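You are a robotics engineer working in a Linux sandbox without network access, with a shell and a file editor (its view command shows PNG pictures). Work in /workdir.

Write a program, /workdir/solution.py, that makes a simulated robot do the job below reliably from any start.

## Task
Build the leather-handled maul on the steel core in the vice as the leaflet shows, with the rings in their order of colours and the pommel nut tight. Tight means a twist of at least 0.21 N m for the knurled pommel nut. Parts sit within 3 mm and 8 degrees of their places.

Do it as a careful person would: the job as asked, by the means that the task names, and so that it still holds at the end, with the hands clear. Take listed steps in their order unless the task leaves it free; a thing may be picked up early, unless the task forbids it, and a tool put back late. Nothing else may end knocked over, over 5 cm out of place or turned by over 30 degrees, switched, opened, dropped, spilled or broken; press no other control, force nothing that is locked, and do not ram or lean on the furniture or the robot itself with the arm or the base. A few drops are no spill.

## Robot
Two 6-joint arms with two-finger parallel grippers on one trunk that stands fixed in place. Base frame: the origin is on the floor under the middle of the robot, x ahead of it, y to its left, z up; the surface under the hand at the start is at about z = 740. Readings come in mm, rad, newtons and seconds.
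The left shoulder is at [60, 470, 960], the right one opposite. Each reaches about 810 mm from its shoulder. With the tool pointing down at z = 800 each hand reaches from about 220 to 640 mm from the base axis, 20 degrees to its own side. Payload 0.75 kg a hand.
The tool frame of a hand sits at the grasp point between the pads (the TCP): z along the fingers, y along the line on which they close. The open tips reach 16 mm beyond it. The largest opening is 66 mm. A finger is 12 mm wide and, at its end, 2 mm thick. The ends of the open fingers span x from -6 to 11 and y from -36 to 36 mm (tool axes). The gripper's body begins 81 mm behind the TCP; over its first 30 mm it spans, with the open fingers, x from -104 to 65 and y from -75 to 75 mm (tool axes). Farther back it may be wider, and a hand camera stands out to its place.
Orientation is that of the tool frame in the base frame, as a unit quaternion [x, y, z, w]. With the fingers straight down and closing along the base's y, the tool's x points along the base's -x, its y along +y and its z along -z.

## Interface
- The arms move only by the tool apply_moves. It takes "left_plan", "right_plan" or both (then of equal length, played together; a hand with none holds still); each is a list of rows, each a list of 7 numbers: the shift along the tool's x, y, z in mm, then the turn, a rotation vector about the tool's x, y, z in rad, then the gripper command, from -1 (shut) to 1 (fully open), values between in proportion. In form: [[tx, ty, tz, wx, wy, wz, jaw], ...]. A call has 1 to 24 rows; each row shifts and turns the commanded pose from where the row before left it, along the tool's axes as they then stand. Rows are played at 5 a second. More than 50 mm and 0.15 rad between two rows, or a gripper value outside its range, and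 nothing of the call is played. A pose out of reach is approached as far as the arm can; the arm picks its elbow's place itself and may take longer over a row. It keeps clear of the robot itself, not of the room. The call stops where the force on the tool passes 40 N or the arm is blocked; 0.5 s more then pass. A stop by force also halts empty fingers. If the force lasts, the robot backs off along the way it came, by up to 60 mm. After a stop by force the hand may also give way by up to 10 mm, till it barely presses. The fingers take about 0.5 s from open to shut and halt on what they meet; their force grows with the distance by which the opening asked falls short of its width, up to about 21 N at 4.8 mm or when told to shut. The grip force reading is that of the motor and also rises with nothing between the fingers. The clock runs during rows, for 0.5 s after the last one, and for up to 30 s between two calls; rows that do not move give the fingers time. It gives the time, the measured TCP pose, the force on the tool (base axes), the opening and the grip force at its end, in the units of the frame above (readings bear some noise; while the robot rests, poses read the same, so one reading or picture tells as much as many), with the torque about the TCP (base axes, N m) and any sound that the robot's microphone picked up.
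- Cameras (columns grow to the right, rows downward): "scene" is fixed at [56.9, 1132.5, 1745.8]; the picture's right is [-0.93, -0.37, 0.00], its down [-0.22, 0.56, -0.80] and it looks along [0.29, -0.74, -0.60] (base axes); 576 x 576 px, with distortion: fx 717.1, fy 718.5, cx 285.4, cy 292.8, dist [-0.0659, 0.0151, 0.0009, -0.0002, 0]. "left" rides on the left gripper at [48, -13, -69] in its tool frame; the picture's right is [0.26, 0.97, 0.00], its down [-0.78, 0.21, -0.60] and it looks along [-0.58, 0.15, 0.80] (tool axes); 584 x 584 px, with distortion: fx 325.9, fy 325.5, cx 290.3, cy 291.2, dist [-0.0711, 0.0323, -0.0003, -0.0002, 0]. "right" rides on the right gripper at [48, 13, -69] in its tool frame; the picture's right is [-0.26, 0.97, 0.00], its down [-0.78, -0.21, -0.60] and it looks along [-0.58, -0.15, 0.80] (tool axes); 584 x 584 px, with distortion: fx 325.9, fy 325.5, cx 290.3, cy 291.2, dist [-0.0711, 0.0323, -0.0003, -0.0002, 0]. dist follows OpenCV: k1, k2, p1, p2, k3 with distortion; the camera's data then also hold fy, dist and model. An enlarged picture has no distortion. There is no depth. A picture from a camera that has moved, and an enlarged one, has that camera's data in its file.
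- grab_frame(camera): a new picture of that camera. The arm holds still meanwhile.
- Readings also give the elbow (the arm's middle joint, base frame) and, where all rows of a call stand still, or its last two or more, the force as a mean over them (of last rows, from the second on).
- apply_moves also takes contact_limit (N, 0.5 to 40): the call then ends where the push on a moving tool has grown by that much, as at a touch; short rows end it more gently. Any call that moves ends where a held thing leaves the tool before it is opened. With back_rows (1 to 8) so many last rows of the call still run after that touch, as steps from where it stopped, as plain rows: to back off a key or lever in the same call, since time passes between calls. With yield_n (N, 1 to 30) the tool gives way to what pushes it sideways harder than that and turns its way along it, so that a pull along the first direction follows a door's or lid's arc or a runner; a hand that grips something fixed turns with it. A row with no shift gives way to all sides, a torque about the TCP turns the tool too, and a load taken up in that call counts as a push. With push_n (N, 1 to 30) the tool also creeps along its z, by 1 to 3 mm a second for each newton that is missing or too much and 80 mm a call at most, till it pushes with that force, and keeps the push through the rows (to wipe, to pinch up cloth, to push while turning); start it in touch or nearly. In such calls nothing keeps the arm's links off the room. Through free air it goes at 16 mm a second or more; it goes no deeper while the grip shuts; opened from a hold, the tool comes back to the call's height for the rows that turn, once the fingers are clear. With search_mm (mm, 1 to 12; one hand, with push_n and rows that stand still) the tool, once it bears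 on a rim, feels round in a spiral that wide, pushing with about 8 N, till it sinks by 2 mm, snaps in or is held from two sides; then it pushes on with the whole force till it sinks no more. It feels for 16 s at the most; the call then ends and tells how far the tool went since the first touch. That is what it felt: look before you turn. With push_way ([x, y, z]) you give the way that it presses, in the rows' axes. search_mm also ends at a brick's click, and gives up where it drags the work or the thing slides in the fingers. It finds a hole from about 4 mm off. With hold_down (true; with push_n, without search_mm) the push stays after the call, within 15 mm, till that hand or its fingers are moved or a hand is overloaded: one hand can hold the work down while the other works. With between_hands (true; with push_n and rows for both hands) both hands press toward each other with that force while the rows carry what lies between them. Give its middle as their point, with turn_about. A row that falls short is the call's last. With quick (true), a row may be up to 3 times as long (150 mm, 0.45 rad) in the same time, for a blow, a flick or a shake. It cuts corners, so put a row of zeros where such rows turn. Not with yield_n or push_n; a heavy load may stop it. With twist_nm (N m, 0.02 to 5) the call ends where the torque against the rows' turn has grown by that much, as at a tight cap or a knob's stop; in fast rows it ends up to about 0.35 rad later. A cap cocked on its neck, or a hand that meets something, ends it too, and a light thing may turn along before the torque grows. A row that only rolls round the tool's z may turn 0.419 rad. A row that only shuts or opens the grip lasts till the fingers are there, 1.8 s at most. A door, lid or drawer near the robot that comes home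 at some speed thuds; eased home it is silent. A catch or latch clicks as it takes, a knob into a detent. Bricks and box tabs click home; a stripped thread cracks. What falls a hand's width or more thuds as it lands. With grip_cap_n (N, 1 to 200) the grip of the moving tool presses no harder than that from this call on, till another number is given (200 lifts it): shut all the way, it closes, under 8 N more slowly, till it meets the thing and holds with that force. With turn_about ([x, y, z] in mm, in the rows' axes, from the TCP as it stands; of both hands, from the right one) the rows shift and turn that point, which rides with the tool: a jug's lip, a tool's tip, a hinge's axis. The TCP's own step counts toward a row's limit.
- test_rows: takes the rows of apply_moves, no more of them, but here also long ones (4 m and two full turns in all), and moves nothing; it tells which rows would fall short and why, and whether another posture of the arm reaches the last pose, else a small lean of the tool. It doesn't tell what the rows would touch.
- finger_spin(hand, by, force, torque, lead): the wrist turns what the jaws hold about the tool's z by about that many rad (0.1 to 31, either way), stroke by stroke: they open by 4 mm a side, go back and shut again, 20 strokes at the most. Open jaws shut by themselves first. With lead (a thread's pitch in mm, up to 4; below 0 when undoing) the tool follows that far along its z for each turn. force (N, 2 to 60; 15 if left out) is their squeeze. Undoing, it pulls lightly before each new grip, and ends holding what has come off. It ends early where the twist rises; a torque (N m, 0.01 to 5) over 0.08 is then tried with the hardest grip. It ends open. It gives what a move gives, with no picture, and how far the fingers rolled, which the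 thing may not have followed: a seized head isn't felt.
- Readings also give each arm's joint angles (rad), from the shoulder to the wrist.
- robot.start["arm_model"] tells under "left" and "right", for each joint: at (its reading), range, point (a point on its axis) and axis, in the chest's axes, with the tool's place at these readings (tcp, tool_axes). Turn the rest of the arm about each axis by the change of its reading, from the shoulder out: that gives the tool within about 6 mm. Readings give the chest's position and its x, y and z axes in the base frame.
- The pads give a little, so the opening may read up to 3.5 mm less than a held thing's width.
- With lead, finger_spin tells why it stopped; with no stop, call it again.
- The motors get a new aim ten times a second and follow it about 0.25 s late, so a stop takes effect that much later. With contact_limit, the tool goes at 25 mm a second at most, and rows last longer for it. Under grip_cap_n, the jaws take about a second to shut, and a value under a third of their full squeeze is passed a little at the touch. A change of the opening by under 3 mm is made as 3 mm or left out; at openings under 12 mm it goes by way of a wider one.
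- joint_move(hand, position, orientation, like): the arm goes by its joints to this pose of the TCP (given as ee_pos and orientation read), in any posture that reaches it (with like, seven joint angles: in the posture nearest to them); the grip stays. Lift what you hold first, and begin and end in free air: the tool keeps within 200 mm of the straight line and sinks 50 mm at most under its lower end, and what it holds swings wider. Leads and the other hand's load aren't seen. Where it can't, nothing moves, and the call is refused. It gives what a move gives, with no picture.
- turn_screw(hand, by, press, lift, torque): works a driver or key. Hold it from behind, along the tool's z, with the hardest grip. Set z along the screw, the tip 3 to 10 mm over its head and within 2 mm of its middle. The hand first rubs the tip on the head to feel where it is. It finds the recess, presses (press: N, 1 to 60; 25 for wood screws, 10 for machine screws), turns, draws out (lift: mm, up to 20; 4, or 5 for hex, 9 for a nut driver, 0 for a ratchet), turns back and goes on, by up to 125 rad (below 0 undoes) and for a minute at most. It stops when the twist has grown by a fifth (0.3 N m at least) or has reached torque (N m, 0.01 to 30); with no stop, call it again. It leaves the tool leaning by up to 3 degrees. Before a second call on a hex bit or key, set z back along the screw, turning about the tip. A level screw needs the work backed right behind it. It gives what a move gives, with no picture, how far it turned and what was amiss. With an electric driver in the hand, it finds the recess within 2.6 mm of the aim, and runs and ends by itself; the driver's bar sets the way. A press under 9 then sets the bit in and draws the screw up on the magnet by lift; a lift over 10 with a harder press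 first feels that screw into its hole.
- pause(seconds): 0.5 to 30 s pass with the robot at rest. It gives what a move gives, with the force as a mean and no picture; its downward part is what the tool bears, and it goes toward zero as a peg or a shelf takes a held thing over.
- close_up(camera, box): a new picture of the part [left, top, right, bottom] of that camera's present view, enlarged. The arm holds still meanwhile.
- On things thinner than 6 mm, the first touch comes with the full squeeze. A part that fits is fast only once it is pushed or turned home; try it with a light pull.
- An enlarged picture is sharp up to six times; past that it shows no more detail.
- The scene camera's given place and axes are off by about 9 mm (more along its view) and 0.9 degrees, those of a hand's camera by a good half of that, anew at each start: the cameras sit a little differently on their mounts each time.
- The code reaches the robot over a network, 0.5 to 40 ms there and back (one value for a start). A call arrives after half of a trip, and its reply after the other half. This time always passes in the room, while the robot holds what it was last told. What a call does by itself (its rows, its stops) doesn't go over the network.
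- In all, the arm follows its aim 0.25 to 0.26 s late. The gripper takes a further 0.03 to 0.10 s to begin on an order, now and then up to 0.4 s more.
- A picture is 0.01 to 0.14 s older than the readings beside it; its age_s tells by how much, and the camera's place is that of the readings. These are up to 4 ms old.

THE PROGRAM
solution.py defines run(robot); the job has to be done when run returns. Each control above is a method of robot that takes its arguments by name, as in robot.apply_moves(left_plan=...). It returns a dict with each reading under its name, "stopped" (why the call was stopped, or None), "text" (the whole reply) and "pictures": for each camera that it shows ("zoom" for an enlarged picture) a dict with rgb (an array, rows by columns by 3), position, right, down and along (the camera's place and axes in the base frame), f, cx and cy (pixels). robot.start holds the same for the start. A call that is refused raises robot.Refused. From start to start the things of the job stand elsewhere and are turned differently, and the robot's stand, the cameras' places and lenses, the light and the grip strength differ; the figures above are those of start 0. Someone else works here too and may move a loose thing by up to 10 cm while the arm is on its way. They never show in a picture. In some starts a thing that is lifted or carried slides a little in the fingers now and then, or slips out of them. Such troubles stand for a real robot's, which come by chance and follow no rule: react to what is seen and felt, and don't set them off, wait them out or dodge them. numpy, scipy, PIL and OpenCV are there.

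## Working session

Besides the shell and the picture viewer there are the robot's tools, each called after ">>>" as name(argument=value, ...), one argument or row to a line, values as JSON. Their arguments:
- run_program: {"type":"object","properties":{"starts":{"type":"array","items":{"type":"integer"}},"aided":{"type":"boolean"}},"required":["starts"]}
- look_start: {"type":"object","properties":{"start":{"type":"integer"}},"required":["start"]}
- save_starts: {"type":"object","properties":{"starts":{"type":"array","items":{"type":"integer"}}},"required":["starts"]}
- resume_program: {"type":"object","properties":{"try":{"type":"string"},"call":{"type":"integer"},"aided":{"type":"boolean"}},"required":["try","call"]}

Start 0 reads:
clock: 0.0
left_ee_pos: [290.5, 203.1, 1127.8]
left_orientation: [0.001, 1.0, 0.007, -0.007]
left_ft_force: [0.0, 0.1, -0.1]
left_moment: [0.0, 0.0, 0.0]
left_finger_gap: 66.1
left_grip_force: 0.0
left_joint angles: [0.859, 0.016, 0.0, 1.325, 0.002, 1.82, 0.855]
left_elbow: [102.0, 421.1, 1258.9]
right_ee_pos: [282.0, -62.7, 1125.9]
right_orientation: [-0.003, 1.0, -0.01, -0.006]
right_ft_force: [0.0, -1.2, -0.2]
right_moment: [0.0, -0.05, -0.03]
right_finger_gap: 66.1
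right_grip_force: 0.2
right_joint angles: [1.072, 0.517, 0.0, 0.59, 0.002, 2.058, 1.065]
right_elbow: [156.0, -293.9, 1191.3]
chest position: [0.1, 0.2, 960.0]
chest axes: [[1.0, 0.0, 0.0], [0.0, 1.0, 0.0], [0.0, 0.0, 1.0]]
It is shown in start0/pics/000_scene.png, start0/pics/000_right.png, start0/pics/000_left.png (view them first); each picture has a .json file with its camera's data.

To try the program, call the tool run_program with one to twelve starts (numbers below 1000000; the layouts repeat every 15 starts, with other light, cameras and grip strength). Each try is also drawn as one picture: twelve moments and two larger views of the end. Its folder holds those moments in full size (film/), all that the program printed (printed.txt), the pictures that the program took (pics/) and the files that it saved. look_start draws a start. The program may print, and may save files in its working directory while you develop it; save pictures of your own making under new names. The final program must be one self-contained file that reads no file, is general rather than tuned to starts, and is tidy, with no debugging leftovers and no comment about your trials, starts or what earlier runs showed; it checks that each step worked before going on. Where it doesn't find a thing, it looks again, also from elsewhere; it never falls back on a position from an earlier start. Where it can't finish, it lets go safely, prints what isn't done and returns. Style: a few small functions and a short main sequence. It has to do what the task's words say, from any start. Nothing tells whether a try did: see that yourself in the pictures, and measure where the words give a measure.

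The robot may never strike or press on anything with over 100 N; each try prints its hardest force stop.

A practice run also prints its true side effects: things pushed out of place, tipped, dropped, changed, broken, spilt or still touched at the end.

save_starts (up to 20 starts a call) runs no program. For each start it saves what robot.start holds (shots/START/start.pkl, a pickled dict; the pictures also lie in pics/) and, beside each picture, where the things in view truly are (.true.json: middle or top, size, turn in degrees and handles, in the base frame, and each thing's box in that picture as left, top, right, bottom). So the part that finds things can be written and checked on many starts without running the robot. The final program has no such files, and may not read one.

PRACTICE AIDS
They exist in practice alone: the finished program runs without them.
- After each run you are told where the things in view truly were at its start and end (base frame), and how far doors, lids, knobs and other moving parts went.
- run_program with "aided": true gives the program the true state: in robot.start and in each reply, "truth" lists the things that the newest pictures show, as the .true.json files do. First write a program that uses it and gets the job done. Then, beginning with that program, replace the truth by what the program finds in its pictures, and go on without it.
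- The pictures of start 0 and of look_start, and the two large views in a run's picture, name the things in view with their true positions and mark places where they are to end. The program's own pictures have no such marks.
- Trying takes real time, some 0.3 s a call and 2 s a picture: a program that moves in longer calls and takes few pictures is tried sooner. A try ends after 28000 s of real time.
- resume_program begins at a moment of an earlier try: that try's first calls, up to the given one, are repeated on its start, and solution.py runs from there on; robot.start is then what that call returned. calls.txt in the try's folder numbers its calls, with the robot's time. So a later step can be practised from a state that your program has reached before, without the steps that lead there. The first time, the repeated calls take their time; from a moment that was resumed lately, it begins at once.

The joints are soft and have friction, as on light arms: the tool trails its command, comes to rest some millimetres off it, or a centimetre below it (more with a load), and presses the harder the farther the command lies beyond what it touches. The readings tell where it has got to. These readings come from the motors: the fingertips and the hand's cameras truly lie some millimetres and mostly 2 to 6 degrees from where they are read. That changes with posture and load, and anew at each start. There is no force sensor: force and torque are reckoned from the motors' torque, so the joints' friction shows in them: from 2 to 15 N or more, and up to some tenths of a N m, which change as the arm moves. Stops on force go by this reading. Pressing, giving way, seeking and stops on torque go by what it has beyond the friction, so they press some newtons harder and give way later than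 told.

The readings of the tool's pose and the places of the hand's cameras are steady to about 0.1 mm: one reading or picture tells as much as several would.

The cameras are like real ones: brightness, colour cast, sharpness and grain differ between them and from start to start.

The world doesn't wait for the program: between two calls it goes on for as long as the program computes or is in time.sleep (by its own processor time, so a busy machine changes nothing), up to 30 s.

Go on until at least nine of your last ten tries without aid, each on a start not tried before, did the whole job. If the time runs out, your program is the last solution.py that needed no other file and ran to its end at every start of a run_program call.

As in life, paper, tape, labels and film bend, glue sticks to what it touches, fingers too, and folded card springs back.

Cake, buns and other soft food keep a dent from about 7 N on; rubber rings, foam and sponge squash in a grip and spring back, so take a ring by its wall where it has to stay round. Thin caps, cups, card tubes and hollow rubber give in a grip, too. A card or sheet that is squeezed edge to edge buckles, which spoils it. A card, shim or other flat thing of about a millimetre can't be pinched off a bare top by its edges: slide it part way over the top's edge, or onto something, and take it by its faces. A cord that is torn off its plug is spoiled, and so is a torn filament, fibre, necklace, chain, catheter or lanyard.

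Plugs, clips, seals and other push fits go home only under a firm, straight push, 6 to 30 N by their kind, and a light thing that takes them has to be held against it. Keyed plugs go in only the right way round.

```bash
cd /workdir; ls -laR . | head -50; cat start0/pics/*.json; nproc; free -g
```

```text
.:
total 16
drwxr-xr-x  4 agent agent 4096 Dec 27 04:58 .
drwxr-xr-x 22 root  root  4096 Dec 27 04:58 ..
drwxr-xr-x  2 agent agent 4096 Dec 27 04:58 pics
drwxr-xr-x  3 agent agent 4096 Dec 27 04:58 start0

./pics:
total 8
drwxr-xr-x 2 agent agent 4096 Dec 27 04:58 .
drwxr-xr-x 4 agent agent 4096 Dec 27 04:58 ..

./start0:
total 12
drwxr-xr-x 3 agent agent 4096 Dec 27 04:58 .
drwxr-xr-x 4 agent agent 4096 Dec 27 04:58 ..
drwxr-xr-x 2 agent agent 4096 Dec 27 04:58 pics

./start0/pics:
total 1404
drwxr-xr-x 2 agent agent   4096 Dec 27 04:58 .
drwxr-xr-x 3 agent agent   4096 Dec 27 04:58 ..
-rw-r--r-- 1 agent agent    275 Jan  1  1970 000_left.json
-rw-r--r-- 1 agent agent 442632 Jan  1  1970 000_left.png
-rw-r--r-- 1 agent agent    277 Jan  1  1970 000_right.json
-rw-r--r-- 1 agent agent 465383 Jan  1  1970 000_right.png
-rw-r--r-- 1 agent agent    276 Jan  1  1970 000_scene.json
-rw-r--r-- 1 agent agent 500277 Jan  1  1970 000_scene.png
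{"position": [244.5, 190.2, 1197.6], "right": [-0.2542, 0.967, 0.0172], "down": [0.7843, 0.1958, 0.5887], "along": [0.5659, 0.1631, -0.8082], "f": 325.9, "cx": 290.3, "cy": 291.2, "fy": 325.5, "dist": [-0.0711, 0.0323, -0.0003, -0.0002, 0], "model": "radial", "age_s": 0.046}{"position": [235.3, -48.8, 1195.0], "right": [0.2489, 0.9683, -0.0216], "down": [0.7843, -0.1884, 0.591], "along": [0.5682, -0.1641, -0.8064], "f": 325.9, "cx": 290.3, "cy": 291.2, "fy": 325.5, "dist": [-0.0711, 0.0323, -0.0003, -0.0002, 0], "model": "radial", "age_s": 0.038}{"position": [56.9, 1132.5, 1745.8], "right": [-0.9299, -0.3678, 0.0], "down": [-0.2218, 0.5609, -0.7976], "along": [0.2933, -0.7417, -0.6032], "f": 717.1, "cx": 285.4, "cy": 292.8, "fy": 718.5, "dist": [-0.0659, 0.0151, 0.0009, -0.0002, 0], "model": "radial", "age_s": 0.019}2
               total        used        free      shared  buff/cache   available
Mem:               3           0           3           0           0           3
Swap:              0           0           0
```

View /workdir/start0/pics/000_scene.png

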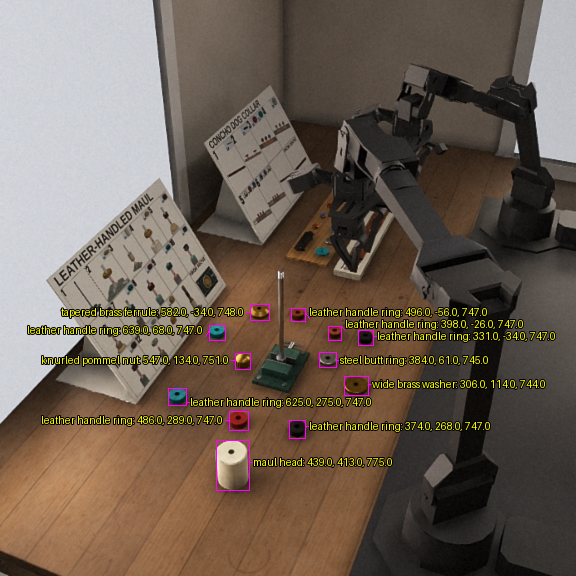

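View /workdir/start0/pics/000_right.png

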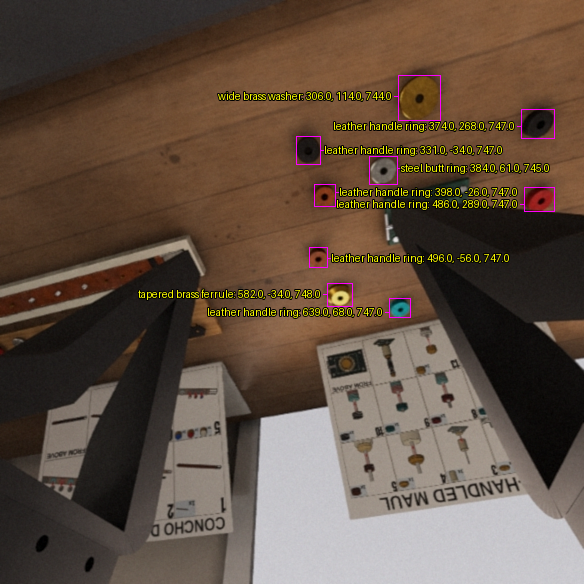

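View /workdir/start0/pics/000_left.png

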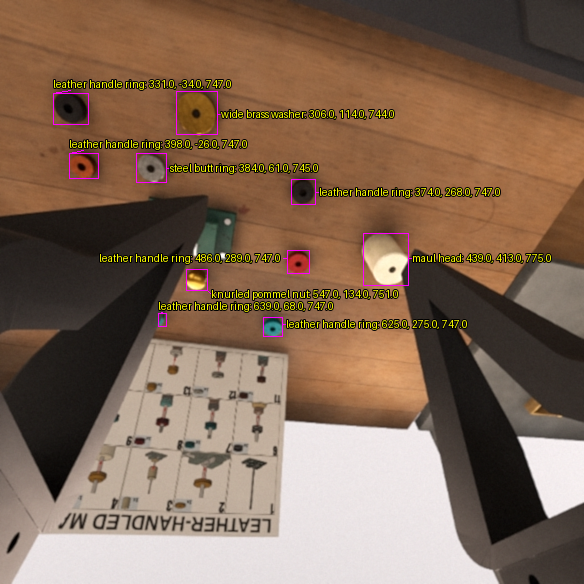

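>>> save_starts(
  starts=[0,1,2,3,4,5,6,7,8,9,10,11,12,13,14],
)

```text
shots/0: start.pkl, pics/000_scene.true.json, pics/000_right.true.json, pics/000_left.true.json
shots/1: start.pkl, pics/000_scene.true.json, pics/000_right.true.json, pics/000_left.true.json
shots/2: start.pkl, pics/000_scene.true.json, pics/000_right.true.json, pics/000_left.true.json
shots/3: start.pkl, pics/000_scene.true.json, pics/000_right.true.json, pics/000_left.true.json
shots/4: start.pkl, pics/000_scene.true.json, pics/000_right.true.json, pics/000_left.true.json
shots/5: start.pkl, pics/000_scene.true.json, pics/000_right.true.json, pics/000_left.true.json
shots/6: start.pkl, pics/000_scene.true.json, pics/000_right.true.json, pics/000_left.true.json
shots/7: start.pkl, pics/000_scene.true.json, pics/000_right.true.json, pics/000_left.true.json
shots/8: start.pkl, pics/000_scene.true.json, pics/000_right.true.json, pics/000_left.true.json
shots/9: start.pkl, pics/000_scene.true.json, pics/000_right.true.json, pics/000_left.true.json
shots/10: start.pkl, pics/000_scene.true.json, pics/000_right.true.json, pics/000_left.true.json
shots/11: start.pkl, pics/000_scene.true.json, pics/000_right.true.json, pics/000_left.true.json
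shots/12: start.pkl, pics/000_scene.true.json, pics/000_right.true.json, pics/000_left.true.json
shots/13: start.pkl, pics/000_scene.true.json, pics/000_right.true.json, pics/000_left.true.json
shots/14: start.pkl, pics/000_scene.true.json, pics/000_right.true.json, pics/000_left.true.json
```

```bash
cd /workdir; cat > solution.py <<'EOF'
import pickle
def run(robot):
    print(robot.start.keys())
    print(robot.start['text'])
    print(robot.start['arm_model'])
    print(robot.start.get('truth'))
    print([a for a in dir(robot) if not a.startswith('_')])
    r=robot.close_up(camera='scene', box=[40,170,280,410])
    print(r['text'])
    r=robot.close_up(camera='scene', box=[40,240,160,360])
    r=robot.close_up(camera='scene', box=[110,180,230,300])
    r=robot.close_up(camera='scene', box=[100,280,220,400])
    r=robot.close_up(camera='scene', box=[220,260,350,400])
    r=robot.close_up(camera='left', box=[60,320,300,560])
    r=robot.close_up(camera='right', box=[310,300,550,540])
    print(r.keys(), {k:v for k,v in r['pictures']['zoom'].items() if k!='rgb'})
EOF
```

```text
(no output)
```

>>> run_program(
  starts=[0],
  aided=true,
)

```text
start 0: the program ran to its end; ended at 0 s after 7 calls; force stops 0; side effects: none; picture: runs/002_start0/film.png
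truly, at the start (base frame, mm): wide brass washer middle [306.0, 114.0, 744.0], turned -59.0 degrees; maul head middle [439.0, 413.0, 775.0], turned -57.0 degrees; tapered brass ferrule middle [582.0, -34.0, 748.0], turned -111.0 degrees; leather handle ring middle [398.0, -26.0, 747.0], turned 73.0 degrees; leather handle ring middle [331.0, -34.0, 747.0], turned 64.0 degrees; leather handle ring middle [639.0, 68.0, 747.0], turned -12.0 degrees; leather handle ring middle [486.0, 289.0, 747.0], turned -86.0 degrees; leather handle ring middle [625.0, 275.0, 747.0], turned -153.0 degrees; leather handle ring middle [374.0, 268.0, 747.0], turned 91.0 degrees; leather handle ring middle [496.0, -56.0, 747.0], turned -60.0 degrees; steel butt ring middle [384.0, 61.0, 745.0], turned 169.0 degrees; knurled pommel nut middle [547.0, 134.0, 751.0], turned -38.0 degrees
truly, at the end (base frame, mm): wide brass washer middle [306.0, 114.0, 744.0], turned -59.0 degrees; maul head middle [439.0, 413.0, 775.0], turned -57.0 degrees; tapered brass ferrule middle [582.0, -34.0, 748.0], turned -111.0 degrees; leather handle ring middle [398.0, -26.0, 747.0], turned 73.0 degrees; leather handle ring middle [331.0, -34.0, 747.0], turned 64.0 degrees; leather handle ring middle [639.0, 68.0, 747.0], turned -12.0 degrees; leather handle ring middle [486.0, 289.0, 747.0], turned -86.0 degrees; leather handle ring middle [625.0, 275.0, 747.0], turned -153.0 degrees; leather handle ring middle [374.0, 268.0, 747.0], turned 91.0 degrees; leather handle ring middle [496.0, -56.0, 747.0], turned -60.0 degrees; steel butt ring middle [384.0, 61.0, 745.0], turned 169.0 degrees; knurled pommel nut middle [547.0, 134.0, 751.0], turned -38.0 degrees
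4791, 0.0], [0.0, 0.0, 0.0], [-0.8778, 0.4791, 0.0], [0.4285, 0.7851, 0.4473], [-0.8782, 0.4784, 0.0016], [-0.0123, -0.0192, -0.9997]], 'slides': [False, False, False, False, False, False, False], 'tcp': [282.0, -62.8, 165.9], 'tool_axes': [[-0.9999, -0.0071, 0.0117], [-0.0073, 0.9998, -0.0191], [-0.0115, -0.0192, -0.9997]]}}
[{'name': 'wide brass washer', 'centre': [306.0, 114.0, 744.0], 'size': [48.0, 48.0, 9.0], 'yaw': -59.0, 'tilt': 0, 'foot_top_z': [740.0, 749.0]}, {'name': 'maul head', 'centre': [439.0, 413.0, 775.0], 'size': [54.0, 54.0, 70.0], 'yaw': -57.0, 'tilt': 0, 'foot_top_z': [740.0, 810.0]}, {'name': 'tapered brass ferrule', 'centre': [582.0, -34.0, 748.0], 'size': [44.0, 44.0, 16.0], 'yaw': -111.0, 'tilt': 0, 'foot_top_z': [740.0, 756.0]}, {'name': 'leather handle ring', 'centre': [398.0, -26.0, 747.0], 'size': [29.0, 29.0, 14.0], 'yaw': 73.0, 'tilt': 0, 'foot_top_z': [740.0, 754.0]}, {'name': 'leather handle ring', 'centre': [331.0, -34.0, 747.0], 'size': [32.0, 32.0, 14.0], 'yaw': 64.0, 'tilt': 0, 'foot_top_z': [740.0, 754.0]}, {'name': 'leather handle ring', 'centre': [639.0, 68.0, 747.0], 'size': [34.0, 34.0, 14.0], 'yaw': -12.0, 'tilt': 0, 'foot_top_z': [740.0, 754.0]}, {'name': 'leather handle ring', 'centre': [486.0, 289.0, 747.0], 'size': [35.0, 35.0, 14.0], 'yaw': -86.0, 'tilt': 0, 'foot_top_z': [740.0, 754.0]}, {'name': 'leather handle ring', 'centre': [625.0, 275.0, 747.0], 'size': [34.0, 34.0, 14.0], 'yaw': -153.0, 'tilt': 0, 'foot_top_z': [740.0, 754.0]}, {'name': 'leather handle ring', 'centre': [374.0, 268.0, 747.0], 'size': [32.0, 32.0, 14.0], 'yaw': 91.0, 'tilt': 0, 'foot_top_z': [740.0, 754.0]}, {'name': 'leather handle ring', 'centre': [496.0, -56.0, 747.0], 'size': [29.0, 29.0, 14.0], 'yaw': -60.0, 'tilt': 0, 'foot_top_z': [740.0, 754.0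]}, {'name': 'steel butt ring', 'centre': [384.0, 61.0, 745.0], 'size': [36.0, 36.0, 10.0], 'yaw': 169.0, 'tilt': 0, 'foot_top_z': [740.0, 750.0]}, {'name': 'knurled pommel nut', 'centre': [547.0, 134.0, 751.0], 'size': [30.0, 30.0, 23.0], 'yaw': -38.0, 'tilt': 0, 'foot_top_z': [740.0, 763.0]}]
['Refused', 'start']
2.38 times; it has an f, cx and cy of its own
dict_keys(['stopped', 'text', '2.33 times; it has an f, cx and cy of its own', 'truth', 'pictures']) {'position': array([ 235.3,  -48.8, 1195. ]), 'right': array([ 0.2489,  0.9683, -0.0216]), 'down': array([ 0.7843, -0.1884,  0.591 ]), 'along': array([ 0.5682, -0.1641, -0.8064]), 'f': 759.8, 'cx': -46.0, 'cy': -20.5, 'age_s': 0.022}
```

```bash
cd /workdir; ls -R runs/002_start0; cat runs/002_start0/printed.txt | head -c 6000; cat runs/002_start0/calls.txt; cat shots/0/pics/000_scene.true.json
```

```text
runs/002_start0:
calls.txt
film
film.png
pics
printed.txt
solution.py

runs/002_start0/film:
00_0s.png
01_0s.png
02_0s.png
03_0s.png
04_0s.png
05_0s.png
06_0s.png
07_0s.png
08_0s.png
09_0s.png
10_0s.png
11_0s.png

runs/002_start0/pics:
000_left.json
000_left.png
000_right.json
000_right.png
000_scene.json
000_scene.png
001_zoom.json
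001_zoom.png
002_zoom.json
002_zoom.png
003_zoom.json
003_zoom.png
004_zoom.json
004_zoom.png
005_zoom.json
005_zoom.png
006_zoom.json
006_zoom.png
007_zoom.json
007_zoom.png
dict_keys(['stopped', 'text', 'clock', 'left_ee_pos', 'left_orientation', 'left_ft_force', 'left_moment', 'left_finger_gap', 'left_grip_force', 'left_joint angles', 'left_elbow', 'right_ee_pos', 'right_orientation', 'right_ft_force', 'right_moment', 'right_finger_gap', 'right_grip_force', 'right_joint angles', 'right_elbow', 'chest position', 'chest axes', 'truth', 'pictures', 'arm_model'])
clock: 0.0
left_ee_pos: [290.5, 203.1, 1127.8]
left_orientation: [0.001, 1.0, 0.007, -0.007]
left_ft_force: [0.0, 0.1, -0.1]
left_moment: [0.0, 0.0, 0.0]
left_finger_gap: 66.1
left_grip_force: 0.0
left_joint angles: [0.859, 0.016, 0.0, 1.325, 0.002, 1.82, 0.855]
left_elbow: [102.0, 421.1, 1258.9]
right_ee_pos: [282.0, -62.7, 1125.9]
right_orientation: [-0.003, 1.0, -0.01, -0.006]
right_ft_force: [0.0, -1.2, -0.2]
right_moment: [0.0, -0.05, -0.03]
right_finger_gap: 66.1
right_grip_force: 0.2
right_joint angles: [1.072, 0.517, 0.0, 0.59, 0.002, 2.058, 1.065]
right_elbow: [156.0, -293.9, 1191.3]
chest position: [0.1, 0.2, 960.0]
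chest axes: [[1.0, 0.0, 0.0], [0.0, 1.0, 0.0], [0.0, 0.0, 1.0]]
{'left': {'at': [0.85783, 0.01658, 0.0, 1.32383, 0.00157, 1.82108, 0.85591], 'range': [[-3.05433, 3.05433], [-1.81514, 1.22173], [0.0, 0.0], [0.03491, 3.10669], [-3.05433, 3.05433], [-1.8326, 2.19911], [-3.05433, 3.05433]], 'point': [[60.0, 470.0, -48.0], [60.0, 470.0, 0.0], [60.0, 470.0, 0.0], [102.2, 421.2, 299.0], [229.5, 273.9, 344.6], [293.2, 200.3, 367.5], [291.7, 201.7, 262.8]], 'axis': [[0.0, 0.0, -1.0], [0.7565, 0.654, 0.0], [0.0, 0.0, 0.0], [0.7565, 0.654, 0.0], [-0.6367, 0.7365, -0.2284], [0.7567, 0.6537, -0.0016], [0.0142, -0.014, 0.9998]], 'slides': [False, False, False, False, False, False, False], 'tcp': [290.4, 203.1, 167.8], 'tool_axes': [[-0.9999, 0.0015, 0.0134], [0.0017, 0.9999, 0.014], [-0.0134, 0.014, -0.9998]]}, 'right': {'at': [1.07111, 0.51662, 0.0, 0.59044, 0.00175, 2.05739, 1.06395], 'range': [[-3.05433, 3.05433], [-1.81514, 1.22173], [0.0, 0.0], [0.03491, 3.10669], [-3.05433, 3.05433], [-1.8326, 2.19911], [-3.05433, 3.05433]], 'point': [[60.0, -470.0, -48.1], [60.0, -470.0, 0.0], [60.0, -470.0, 0.0], [155.8, -294.5, 231.4], [241.5, -137.5, 320.9], [284.4, -58.9, 365.6], [283.1, -61.0, 260.9]], 'axis': [[0.0, 0.0, 1.0], [-0.8778, 0.4791, 0.0], [0.0, 0.0, 0.0], [-0.8778, 0.4791, 0.0], [0.4285, 0.7851, 0.4473], [-0.8782, 0.4784, 0.0016], [-0.0123, -0.0192, -0.9997]], 'slides': [False, False, False, False, False, False, False], 'tcp': [282.0, -62.8, 165.9], 'tool_axes': [[-0.9999, -0.0071, 0.0117], [-0.0073, 0.9998, -0.0191], [-0.0115, -0.0192, -0.9997]]}}
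[{'name': 'wide brass washer', 'centre': [306.0, 114.0, 744.0], 'size': [48.0, 48.0, 9.0], 'yaw': -59.0, 'tilt': 0, 'foot_top_z': [740.0, 749.0]}, {'name': 'maul head', 'centre': [439.0, 413.0, 775.0], 'size': [54.0, 54.0, 70.0], 'yaw': -57.0, 'tilt': 0, 'foot_top_z': [740.0, 810.0]}, {'name': 'tapered brass ferrule', 'centre': [582.0, -34.0, 748.0], 'size': [44.0, 44.0, 16.0], 'yaw': -111.0, 'tilt': 0, 'foot_top_z': [740.0, 756.0]}, {'name': 'leather handle ring', 'centre': [398.0, -26.0, 747.0], 'size': [29.0, 29.0, 14.0], 'yaw': 73.0, 'tilt': 0, 'foot_top_z': [740.0, 754.0]}, {'name': 'leather handle ring', 'centre': [331.0, -34.0, 747.0], 'size': [32.0, 32.0, 14.0], 'yaw': 64.0, 'tilt': 0, 'foot_top_z': [740.0, 754.0]}, {'name': 'leather handle ring', 'centre': [639.0, 68.0, 747.0], 'size': [34.0, 34.0, 14.0], 'yaw': -12.0, 'tilt': 0, 'foot_top_z': [740.0, 754.0]}, {'name': 'leather handle ring', 'centre': [486.0, 289.0, 747.0], 'size': [35.0, 35.0, 14.0], 'yaw': -86.0, 'tilt': 0, 'foot_top_z': [740.0, 754.0]}, {'name': 'leather handle ring', 'centre': [625.0, 275.0, 747.0], 'size': [34.0, 34.0, 14.0], 'yaw': -153.0, 'tilt': 0, 'foot_top_z': [740.0, 754.0]}, {'name': 'leather handle ring', 'centre': [374.0, 268.0, 747.0], 'size': [32.0, 32.0, 14.0], 'yaw': 91.0, 'tilt': 0, 'foot_top_z': [740.0, 754.0]}, {'name': 'leather handle ring', 'centre': [496.0, -56.0, 747.0], 'size': [29.0, 29.0, 14.0], 'yaw': -60.0, 'tilt': 0, 'foot_top_z': [740.0, 754.0]}, {'name': 'steel butt ring', 'centre': [384.0, 61.0, 745.0], 'size': [36.0, 36.0, 10.0], 'yaw': 169.0, 'tilt': 0, 'foot_top_z': [740.0, 750.0]}, {'name': 'knurled pommel nut', 'centre': [547.0, 134.0, 751.0], 'size': [30.0, 30.0, 23.0], 'yaw': -38.0, 'tilt': 0, 'foot_top_z': [740.0, 763.0]}]
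['Refused', 'start']
2.38 times; it has an f, cx and cy of its own
dict_keys(['stopped', 'text', '2.33 times; it has an f, cx and cy of its own', 'truth', 'pictures']) {'position': array([ 235.3,  -48.8, 1195. ]), 'right': array([ 0.2489,  0.9683, -0.0216]), 'down': array([ 0.7843, -0.1884,  0.591 ]), 'along': array([ 0.5682, -0.1641, -0.8064]), 'f': 759.8, 'cx': -46.0, 'cy': -20.5, 'age_s': 0.022}
1 0.0 s close_up
2 0.1 s close_up
3 0.1 s close_up
4 0.1 s close_up
5 0.1 s close_up
6 0.1 s close_up
7 0.1 s close_up
{"time_s": 0.0, "things": [{"name": "wide brass washer", "centre": [306.0, 114.0, 744.0], "size": [48.0, 48.0, 9.0], "yaw": -59.0, "tilt": 0, "foot_top_z": [740.0, 749.0], "box": [344, 376, 368, 395]}, {"name": "maul head", "centre": [439.0, 413.0, 775.0], "size": [54.0, 54.0, 70.0], "yaw": -57.0, "tilt": 0, "foot_top_z": [740.0, 810.0], "box": [216, 440, 249, 490]}, {"name": "tapered brass ferrule", "centre": [582.0, -34.0, 748.0], "size": [44.0, 44.0, 16.0], "yaw": -111.0, "tilt": 0, "foot_top_z": [740.0, 756.0], "box": [250, 304, 269, 320]}, {"name": "leather handle ring", "centre": [398.0, -26.0, 747.0], "size": [29.0, 29.0, 14.0], "yaw": 73.0, "tilt": 0, "foot_top_z": [740.0, 754.0], "box": [328, 326, 341, 340]}, {"name": "leather handle ring", "centre": [331.0, -34.0, 747.0], "size": [32.0, 32.0, 14.0], "yaw": 64.0, "tilt": 0, "foot_top_z": [740.0, 754.0], "box": [358, 330, 373, 345]}, {"name": "leather handle ring", "centre": [639.0, 68.0, 747.0], "size": [34.0, 34.0, 14.0], "yaw": -12.0, "tilt": 0, "foot_top_z": [740.0, 754.0], "box": [209, 325, 225, 340]}, {"name": "leather handle ring", "centre": [486.0, 289.0, 747.0], "size": [35.0, 35.0, 14.0], "yaw": -86.0, "tilt": 0, "foot_top_z": [740.0, 754.0], "box": [229, 411, 248, 430]}, {"name": "leather handle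 ring", "centre": [625.0, 275.0, 747.0], "size": [34.0, 34.0, 14.0], "yaw": -153.0, "tilt": 0, "foot_top_z": [740.0, 754.0], "box": [168, 388, 186, 405]}, {"name": "leather handle ring", "centre": [374.0, 268.0, 747.0], "size": [32.0, 32.0, 14.0], "yaw": 91.0, "tilt": 0, "foot_top_z": [740.0, 754.0], "box": [289, 420, 305, 438]}, {"name": "leather handle ring", "centre": [496.0, -56.0, 747.0], "size": [29.0, 29.0, 14.0], "yaw": -60.0, "tilt": 0, "foot_top_z": [740.0, 754.0], "box": [291, 308, 305, 321]}, {"name": "steel butt ring", "centre": [384.0, 61.0, 745.0], "size": [36.0, 36.0, 10.0], "yaw": 169.0, "tilt": 0, "foot_top_z": [740.0, 750.0], "box": [319, 352, 336, 367]}, {"name": "knurled pommel nut", "centre": [547.0, 134.0, 751.0], "size": [30.0, 30.0, 23.0], "yaw": -38.0, "tilt": 0, "foot_top_z": [740.0, 763.0], "box": [235, 353, 250, 369]}]}
```

View /workdir/runs/002_start0/film.png

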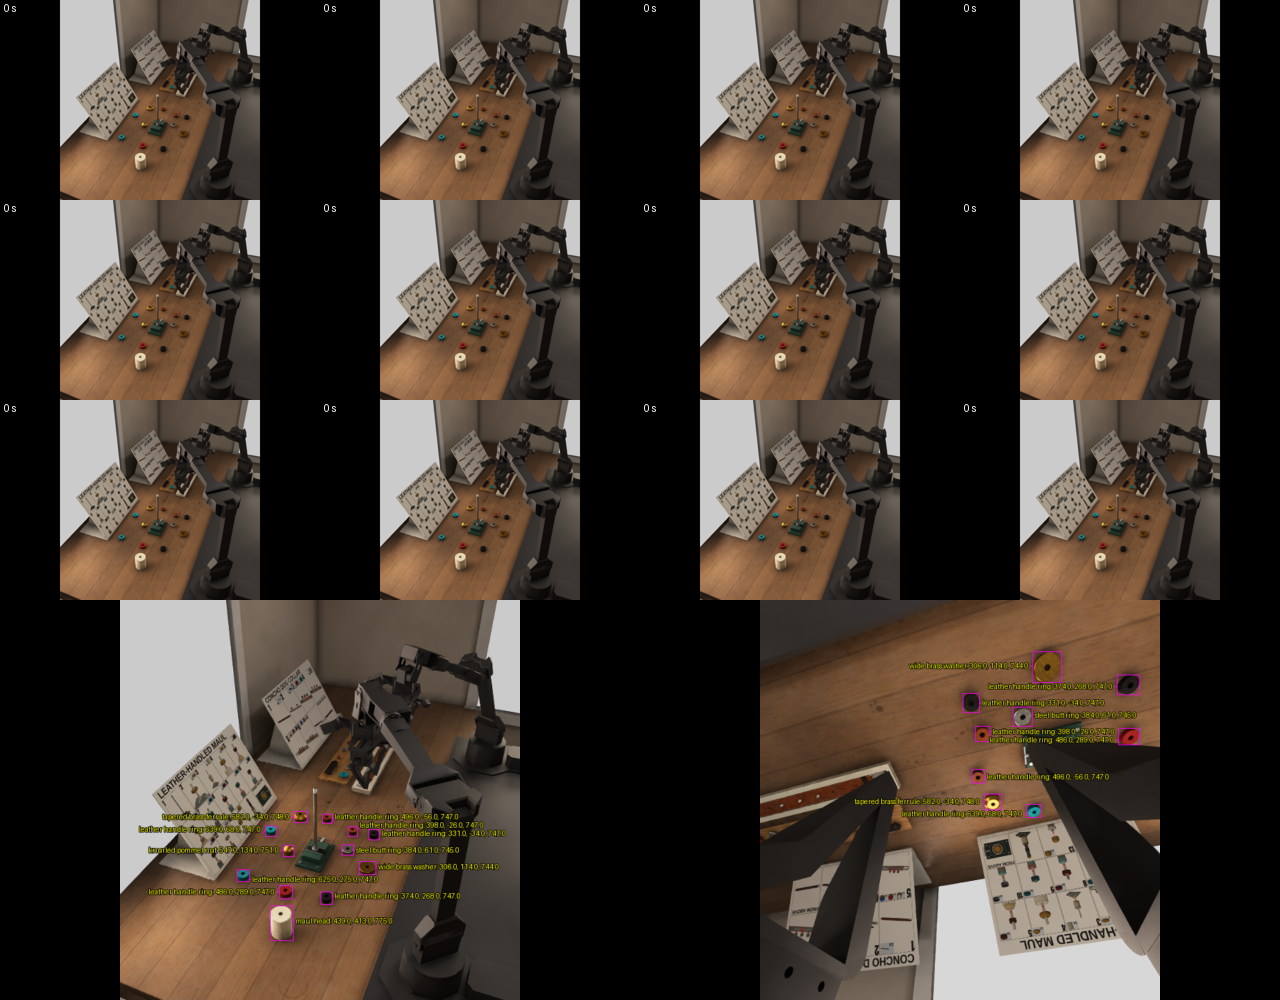

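View /workdir/runs/002_start0/pics/001_zoom.png

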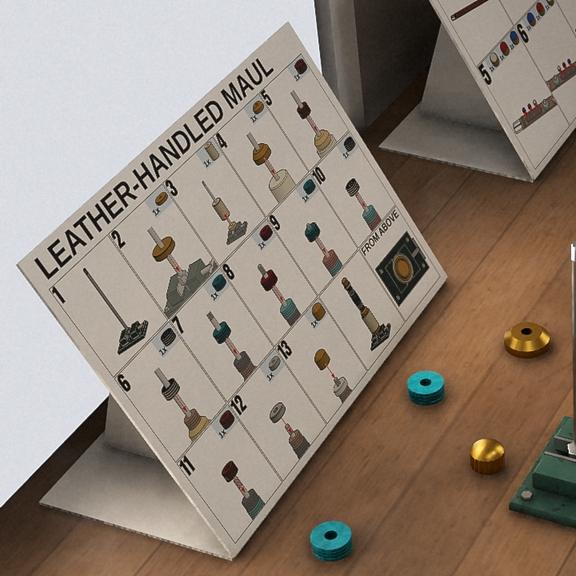

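View /workdir/runs/002_start0/pics/005_zoom.png

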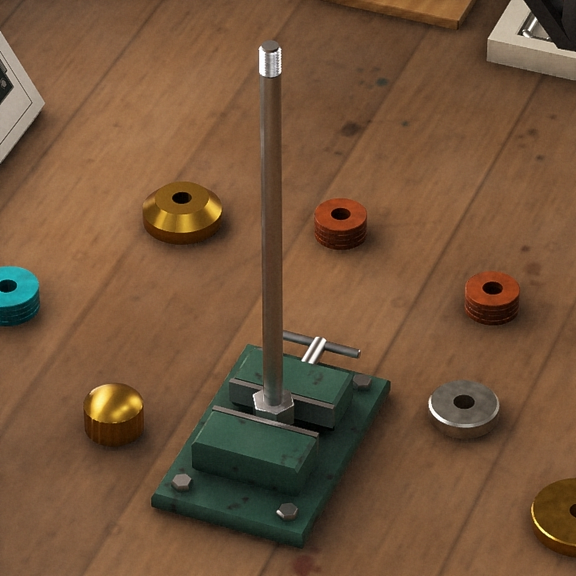

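View /workdir/runs/002_start0/pics/006_zoom.png

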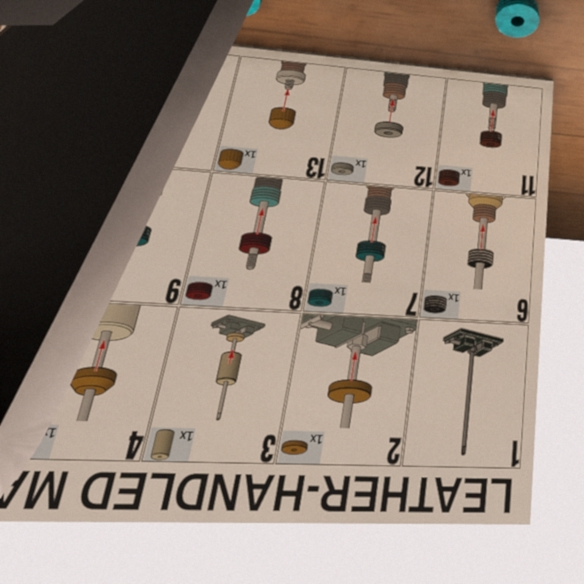

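View /workdir/runs/002_start0/pics/007_zoom.png

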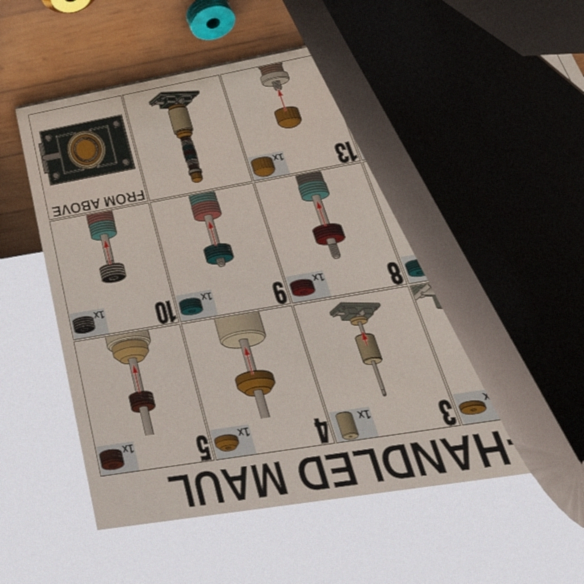

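```bash
cd /workdir; cat > mont.py <<'EOF'
import sys, cv2, numpy as np
def montage(files, cols, out, size=None, labels=None):
    ims=[cv2.imread(f) if isinstance(f,str) else f for f in files]
    if size: ims=[cv2.resize(i,(size,size),interpolation=cv2.INTER_AREA) for i in ims]
    h=max(i.shape[0] for i in ims); w=max(i.shape[1] for i in ims)
    rows=(len(ims)+cols-1)//cols
    M=np.zeros((rows*h,cols*w,3),np.uint8)
    for k,i in enumerate(ims):
        r,c=divmod(k,cols); M[r*h:r*h+i.shape[0],c*w:c*w+i.shape[1]]=i
        lab = labels[k] if labels else str(k)
        cv2.putText(M,lab,(c*w+4,r*h+16),cv2.FONT_HERSHEY_SIMPLEX,0.5,(0,255,0),1)
    cv2.imwrite(out,M)
if __name__=='__main__':
    out=sys.argv[1]; cols=int(sys.argv[2]); size=int(sys.argv[3]); fs=sys.argv[4:]
    montage(fs,cols,out,size or None,[f.split('/')[-1][:-4] if 'shots' not in f else f.split('/')[1] for f in fs])
EOF
mkdir -p v
python mont.py v/a.png 3 0 shots/{0,1,2,3,4,5}/pics/000_scene.png
python mont.py v/b.png 3 0 shots/{6,7,8,9,10,11}/pics/000_scene.png
python mont.py v/c.png 3 0 shots/{12,13,14}/pics/000_scene.png
python - <<'EOF'
import json,pickle,numpy as np
for s in range(15):
    d=pickle.load(open(f'/workdir/shots/{s}/start.pkl','rb'))
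    T={}
    for c in ['scene','left','right']:
        for t in json.load(open(f'/workdir/shots/{s}/pics/000_{c}.true.json'))['things']:
            T[(t['name'],tuple(t['centre']))]=t
    print(s,d['left_ee_pos'],d['right_ee_pos'],d['chest position'],d['pictures']['scene']['position'], d['arm_model']['left']['point'][1])
    print('   ',[(t['name'].split()[-1][:4],[int(x) for x in t['centre']],int(t['size'][0]),int(t['size'][2])) for t in T.values()])
EOF
```

```text
0 [290.5, 203.1, 1127.8] [282.0, -62.7, 1125.9] [0.1, 0.2, 960.0] [  56.9 1132.5 1745.8] [60.0, 470.0, 0.0]
    [('wash', [306, 114, 744], 48, 9), ('head', [439, 413, 775], 54, 70), ('ferr', [582, -34, 748], 44, 16), ('ring', [398, -26, 747], 29, 14), ('ring', [331, -34, 747], 32, 14), ('ring', [639, 68, 747], 34, 14), ('ring', [486, 289, 747], 35, 14), ('ring', [625, 275, 747], 34, 14), ('ring', [374, 268, 747], 32, 14), ('ring', [496, -56, 747], 29, 14), ('ring', [384, 61, 745], 36, 10), ('nut', [547, 134, 751], 30, 23)]
1 [292.5, 201.0, 1127.5] [282.9, -59.7, 1126.7] [0.1, 0.0, 960.1] [ 102.6  789.3 1556.7] [60.0, 470.0, 0.0]
    [('wash', [367, 208, 744], 48, 9), ('head', [463, 351, 775], 54, 70), ('ferr', [370, -83, 748], 44, 16), ('ring', [461, -103, 747], 29, 14), ('ring', [567, 393, 747], 32, 14), ('ring', [540, 101, 747], 34, 14), ('ring', [271, 242, 747], 35, 14), ('ring', [364, 374, 747], 34, 14), ('ring', [439, 57, 747], 32, 14), ('ring', [612, 78, 747], 29, 14), ('ring', [561, 196, 745], 36, 10), ('nut', [628, -45, 751], 30, 23)]
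2 [265.0, 118.4, 1127.0] [280.9, -66.0, 1125.9] [-0.2, -0.2, 959.9] [ 130.2  630.5 1652.9] [60.0, 470.0, 0.0]
    [('wash', [374, 196, 744], 48, 9), ('head', [599, 220, 775], 54, 70), ('ferr', [307, 35, 748], 44, 16), ('ring', [249, -60, 747], 29, 14), ('ring', [570, 1, 747], 32, 14), ('ring', [626, 32, 747], 34, 14), ('ring', [466, -98, 747], 35, 14), ('ring', [293, 257, 747], 34, 14), ('ring', [321, -116, 747], 32, 14), ('ring', [466, 129, 747], 29, 14), ('ring', [565, -89, 745], 36, 10), ('nut', [384, -3, 751], 30, 23)]
3 [281.8, 68.9, 1126.5] [297.5, -192.0, 1127.0] [0.1, 0.0, 960.0] [ 164.2  666.2 1444.2] [60.0, 470.0, 0.0]
    [('wash', [347, 32, 744], 48, 9), ('head', [548, 182, 775], 54, 70), ('ferr', [449, -244, 748], 44, 16), ('ring', [392, -294, 747], 29, 14), ('ring', [341, -157, 747], 32, 14), ('ring', [585, -89, 747], 34, 14), ('ring', [521, -212, 747], 35, 14), ('ring', [467, 171, 747], 34, 14), ('ring', [540, -288, 747], 32, 14), ('ring', [479, 62, 747], 29, 14), ('ring', [434, -146, 745], 36, 10), ('nut', [550, 14, 751], 30, 23)]
4 [284.8, 56.8, 1125.5] [290.6, -203.2, 1127.8] [-0.1, 0.0, 960.1] [  -61.  -1008.7  1674.4] [60.0, 470.0, 0.0]
    [('wash', [471, -274, 744], 48, 9), ('head', [378, -83, 775], 54, 70), ('ferr', [598, -354, 748], 44, 16), ('ring', [374, 11, 747], 29, 14), ('ring', [471, 238, 747], 32, 14), ('ring', [285, -374, 747], 34, 14), ('ring', [623, -247, 747], 35, 14), ('ring', [455, 90, 747], 34, 14), ('ring', [486, -413, 747], 32, 14), ('ring', [576, -103, 747], 29, 14), ('ring', [549, -231, 745], 36, 10), ('nut', [352, -294, 751], 30, 23)]
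5 [279.5, 76.4, 1126.1] [257.8, -132.4, 1127.2] [-0.0, 0.1, 960.0] [  89.7 -774.5 1535. ] [60.0, 470.0, 0.0]
    [('wash', [287, 91, 744], 48, 9), ('head', [363, 293, 775], 54, 70), ('ferr', [658, -313, 748], 44, 16), ('ring', [312, -204, 747], 29, 14), ('ring', [368, -110, 747], 32, 14), ('ring', [489, -283, 747], 34, 14), ('ring', [531, -124, 747], 35, 14), ('ring', [460, 126, 747], 34, 14), ('ring', [561, 35, 747], 32, 14), ('ring', [410, 68, 747], 29, 14), ('ring', [454, -170, 745], 36, 10), ('nut', [401, -30, 751], 30, 23)]
6 [306.7, 178.1, 1154.4] [260.9, -125.4, 1127.3] [0.1, -0.1, 960.0] [ 206.3  690.9 1519.4] [60.0, 470.0, 0.0]
    [('wash', [501, 198, 744], 48, 9), ('head', [534, 77, 775], 54, 70), ('ferr', [420, -192, 748], 44, 16), ('ring', [454, -260, 747], 29, 14), ('ring', [364, 97, 747], 32, 14), ('ring', [431, 90, 747], 34, 14), ('ring', [499, -170, 747], 35, 14), ('ring', [368, 318, 747], 34, 14), ('ring', [379, -2, 747], 32, 14), ('ring', [423, 351, 747], 29, 14), ('ring', [591, -133, 745], 36, 10), ('nut', [571, -54, 751], 30, 23)]
7 [279.0, 78.2, 1126.6] [289.4, -203.9, 1127.8] [-0.0, 0.0, 959.9] [   -8.3 -1131.   1682. ] [60.0, 470.0, 0.0]
    [('wash', [540, 137, 744], 48, 9), ('head', [319, -93, 775], 54, 70), ('ferr', [392, 27, 748], 44, 16), ('ring', [266, -162, 747], 29, 14), ('ring', [366, -219, 747], 32, 14), ('ring', [561, 55, 747], 34, 14), ('ring', [600, -112, 747], 35, 14), ('ring', [342, 128, 747], 34, 14), ('ring', [514, -15, 747], 32, 14), ('ring', [628, -255, 747], 29, 14), ('ring', [438, -465, 745], 36, 10), ('nut', [581, -177, 751], 30, 23)]
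8 [264.3, 118.3, 1126.8] [258.8, -128.8, 1127.3] [0.1, 0.1, 960.0] [ 244.2  694.  1689.4] [60.0, 470.0, 0.0]
    [('wash', [351, -47, 744], 48, 9), ('head', [472, 270, 775], 54, 70), ('ferr', [555, 77, 748], 44, 16), ('ring', [323, -240, 747], 29, 14), ('ring', [521, -138, 747], 32, 14), ('ring', [676, -196, 747], 34, 14), ('ring', [428, 141, 747], 35, 14), ('ring', [566, 392, 747], 34, 14), ('ring', [511, -257, 747], 32, 14), ('ring', [321, 55, 747], 29, 14), ('ring', [373, -155, 745], 36, 10), ('nut', [467, -107, 751], 30, 23)]
9 [323.5, 265.6, 1127.5] [275.0, -88.8, 1126.4] [-0.1, 0.0, 960.0] [ 147.5 -516.2 1668.6] [60.0, 470.0, 0.0]
    [('wash', [344, 124, 744], 48, 9), ('head', [564, 264, 775], 54, 70), ('ferr', [256, -50, 748], 44, 16), ('ring', [425, -129, 747], 29, 14), ('ring', [389, -56, 747], 32, 14), ('ring', [535, 185, 747], 34, 14), ('ring', [329, 55, 747], 35, 14), ('ring', [546, -30, 747], 34, 14), ('ring', [632, -31, 747], 32, 14), ('ring', [251, 274, 747], 29, 14), ('ring', [574, 49, 745], 36, 10), ('nut', [504, -172, 751], 30, 23)]
10 [270.1, 106.5, 1127.2] [294.1, -198.0, 1128.2] [0.1, 0.2, 960.0] [ -112.5 -1059.5  2188.6] [60.0, 470.0, 0.0]
    [('wash', [320, -202, 744], 48, 9), ('head', [532, -239, 775], 54, 70), ('ferr', [394, -203, 748], 44, 16), ('ring', [616, -56, 747], 29, 14), ('ring', [489, 68, 747], 32, 14), ('ring', [502, 0, 747], 34, 14), ('ring', [379, 161, 747], 35, 14), ('ring', [542, 127, 747], 34, 14), ('ring', [440, -359, 747], 32, 14), ('ring', [568, -5, 747], 29, 14), ('ring', [383, -89, 745], 36, 10), ('nut', [521, -332, 751], 30, 23)]
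11 [281.0, 69.4, 1126.7] [263.7, -119.0, 1127.5] [-0.1, -0.0, 959.8] [ 183.2 -637.7 1689.9] [60.0, 470.0, 0.0]
    [('wash', [438, 93, 744], 48, 9), ('head', [337, -60, 775], 54, 70), ('ferr', [584, -62, 748], 44, 16), ('ring', [633, -211, 747], 29, 14), ('ring', [244, -35, 747], 32, 14), ('ring', [312, -215, 747], 34, 14), ('ring', [563, 188, 747], 35, 14), ('ring', [631, 23, 747], 34, 14), ('ring', [507, -345, 747], 32, 14), ('ring', [376, -203, 747], 29, 14), ('ring', [578, -414, 745], 36, 10), ('nut', [511, -268, 751], 30, 23)]
12 [296.0, 296.8, 1182.9] [300.3, -469.4, 1156.4] [0.0, -0.2, 960.0] [-1.3000e+00 -6.1120e+02  1.7624e+03] [60.0, 470.0, 0.0]
    [('wash', [297, 158, 744], 48, 9), ('head', [544, 12, 775], 54, 70), ('ferr', [586, 194, 748], 44, 16), ('ring', [535, -110, 747], 29, 14), ('ring', [432, 275, 747], 32, 14), ('ring', [631, -83, 747], 34, 14), ('ring', [244, 303, 747], 35, 14), ('ring', [616, 311, 747], 34, 14), ('ring', [448, -29, 747], 32, 14), ('ring', [567, 128, 747], 29, 14), ('ring', [274, 6, 745], 36, 10), ('nut', [436, 57, 751], 30, 23), ('coll', [440, -462, 755], 516, 13)]
13 [256.9, 135.2, 1127.0] [279.1, -75.9, 1126.2] [0.1, -0.1, 959.9] [ 143.9  644.6 1509.1] [60.0, 470.0, 0.0]
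    [('wash', [407, 106, 744], 48, 9), ('head', [533, 259, 775], 54, 70), ('ferr', [553, 55, 748], 44, 16), ('ring', [575, -112, 747], 29, 14), ('ring', [315, -80, 747], 32, 14), ('ring', [376, 201, 747], 34, 14), ('ring', [376, 12, 747], 35, 14), ('ring', [547, 161, 747], 34, 14), ('ring', [252, -187, 747], 32, 14), ('ring', [427, 235, 747], 29, 14), ('ring', [515, -318, 745], 36, 10), ('nut', [461, -158, 751], 30, 23)]
14 [263.9, 119.8, 1126.9] [278.8, -76.6, 1126.5] [-0.1, 0.1, 960.2] [ 226.   572.9 1554.2] [60.0, 470.0, 0.0]
    [('wash', [597, 96, 744], 48, 9), ('head', [582, -79, 775], 54, 70), ('ferr', [549, -337, 748], 44, 16), ('ring', [324, -46, 747], 29, 14), ('ring', [276, -196, 747], 32, 14), ('ring', [295, 39, 747], 34, 14), ('ring', [485, 165, 747], 35, 14), ('ring', [412, 103, 747], 34, 14), ('ring', [357, -228, 747], 32, 14), ('ring', [472, 32, 747], 29, 14), ('ring', [591, -240, 745], 36, 10), ('nut', [433, -259, 751], 30, 23)]
```

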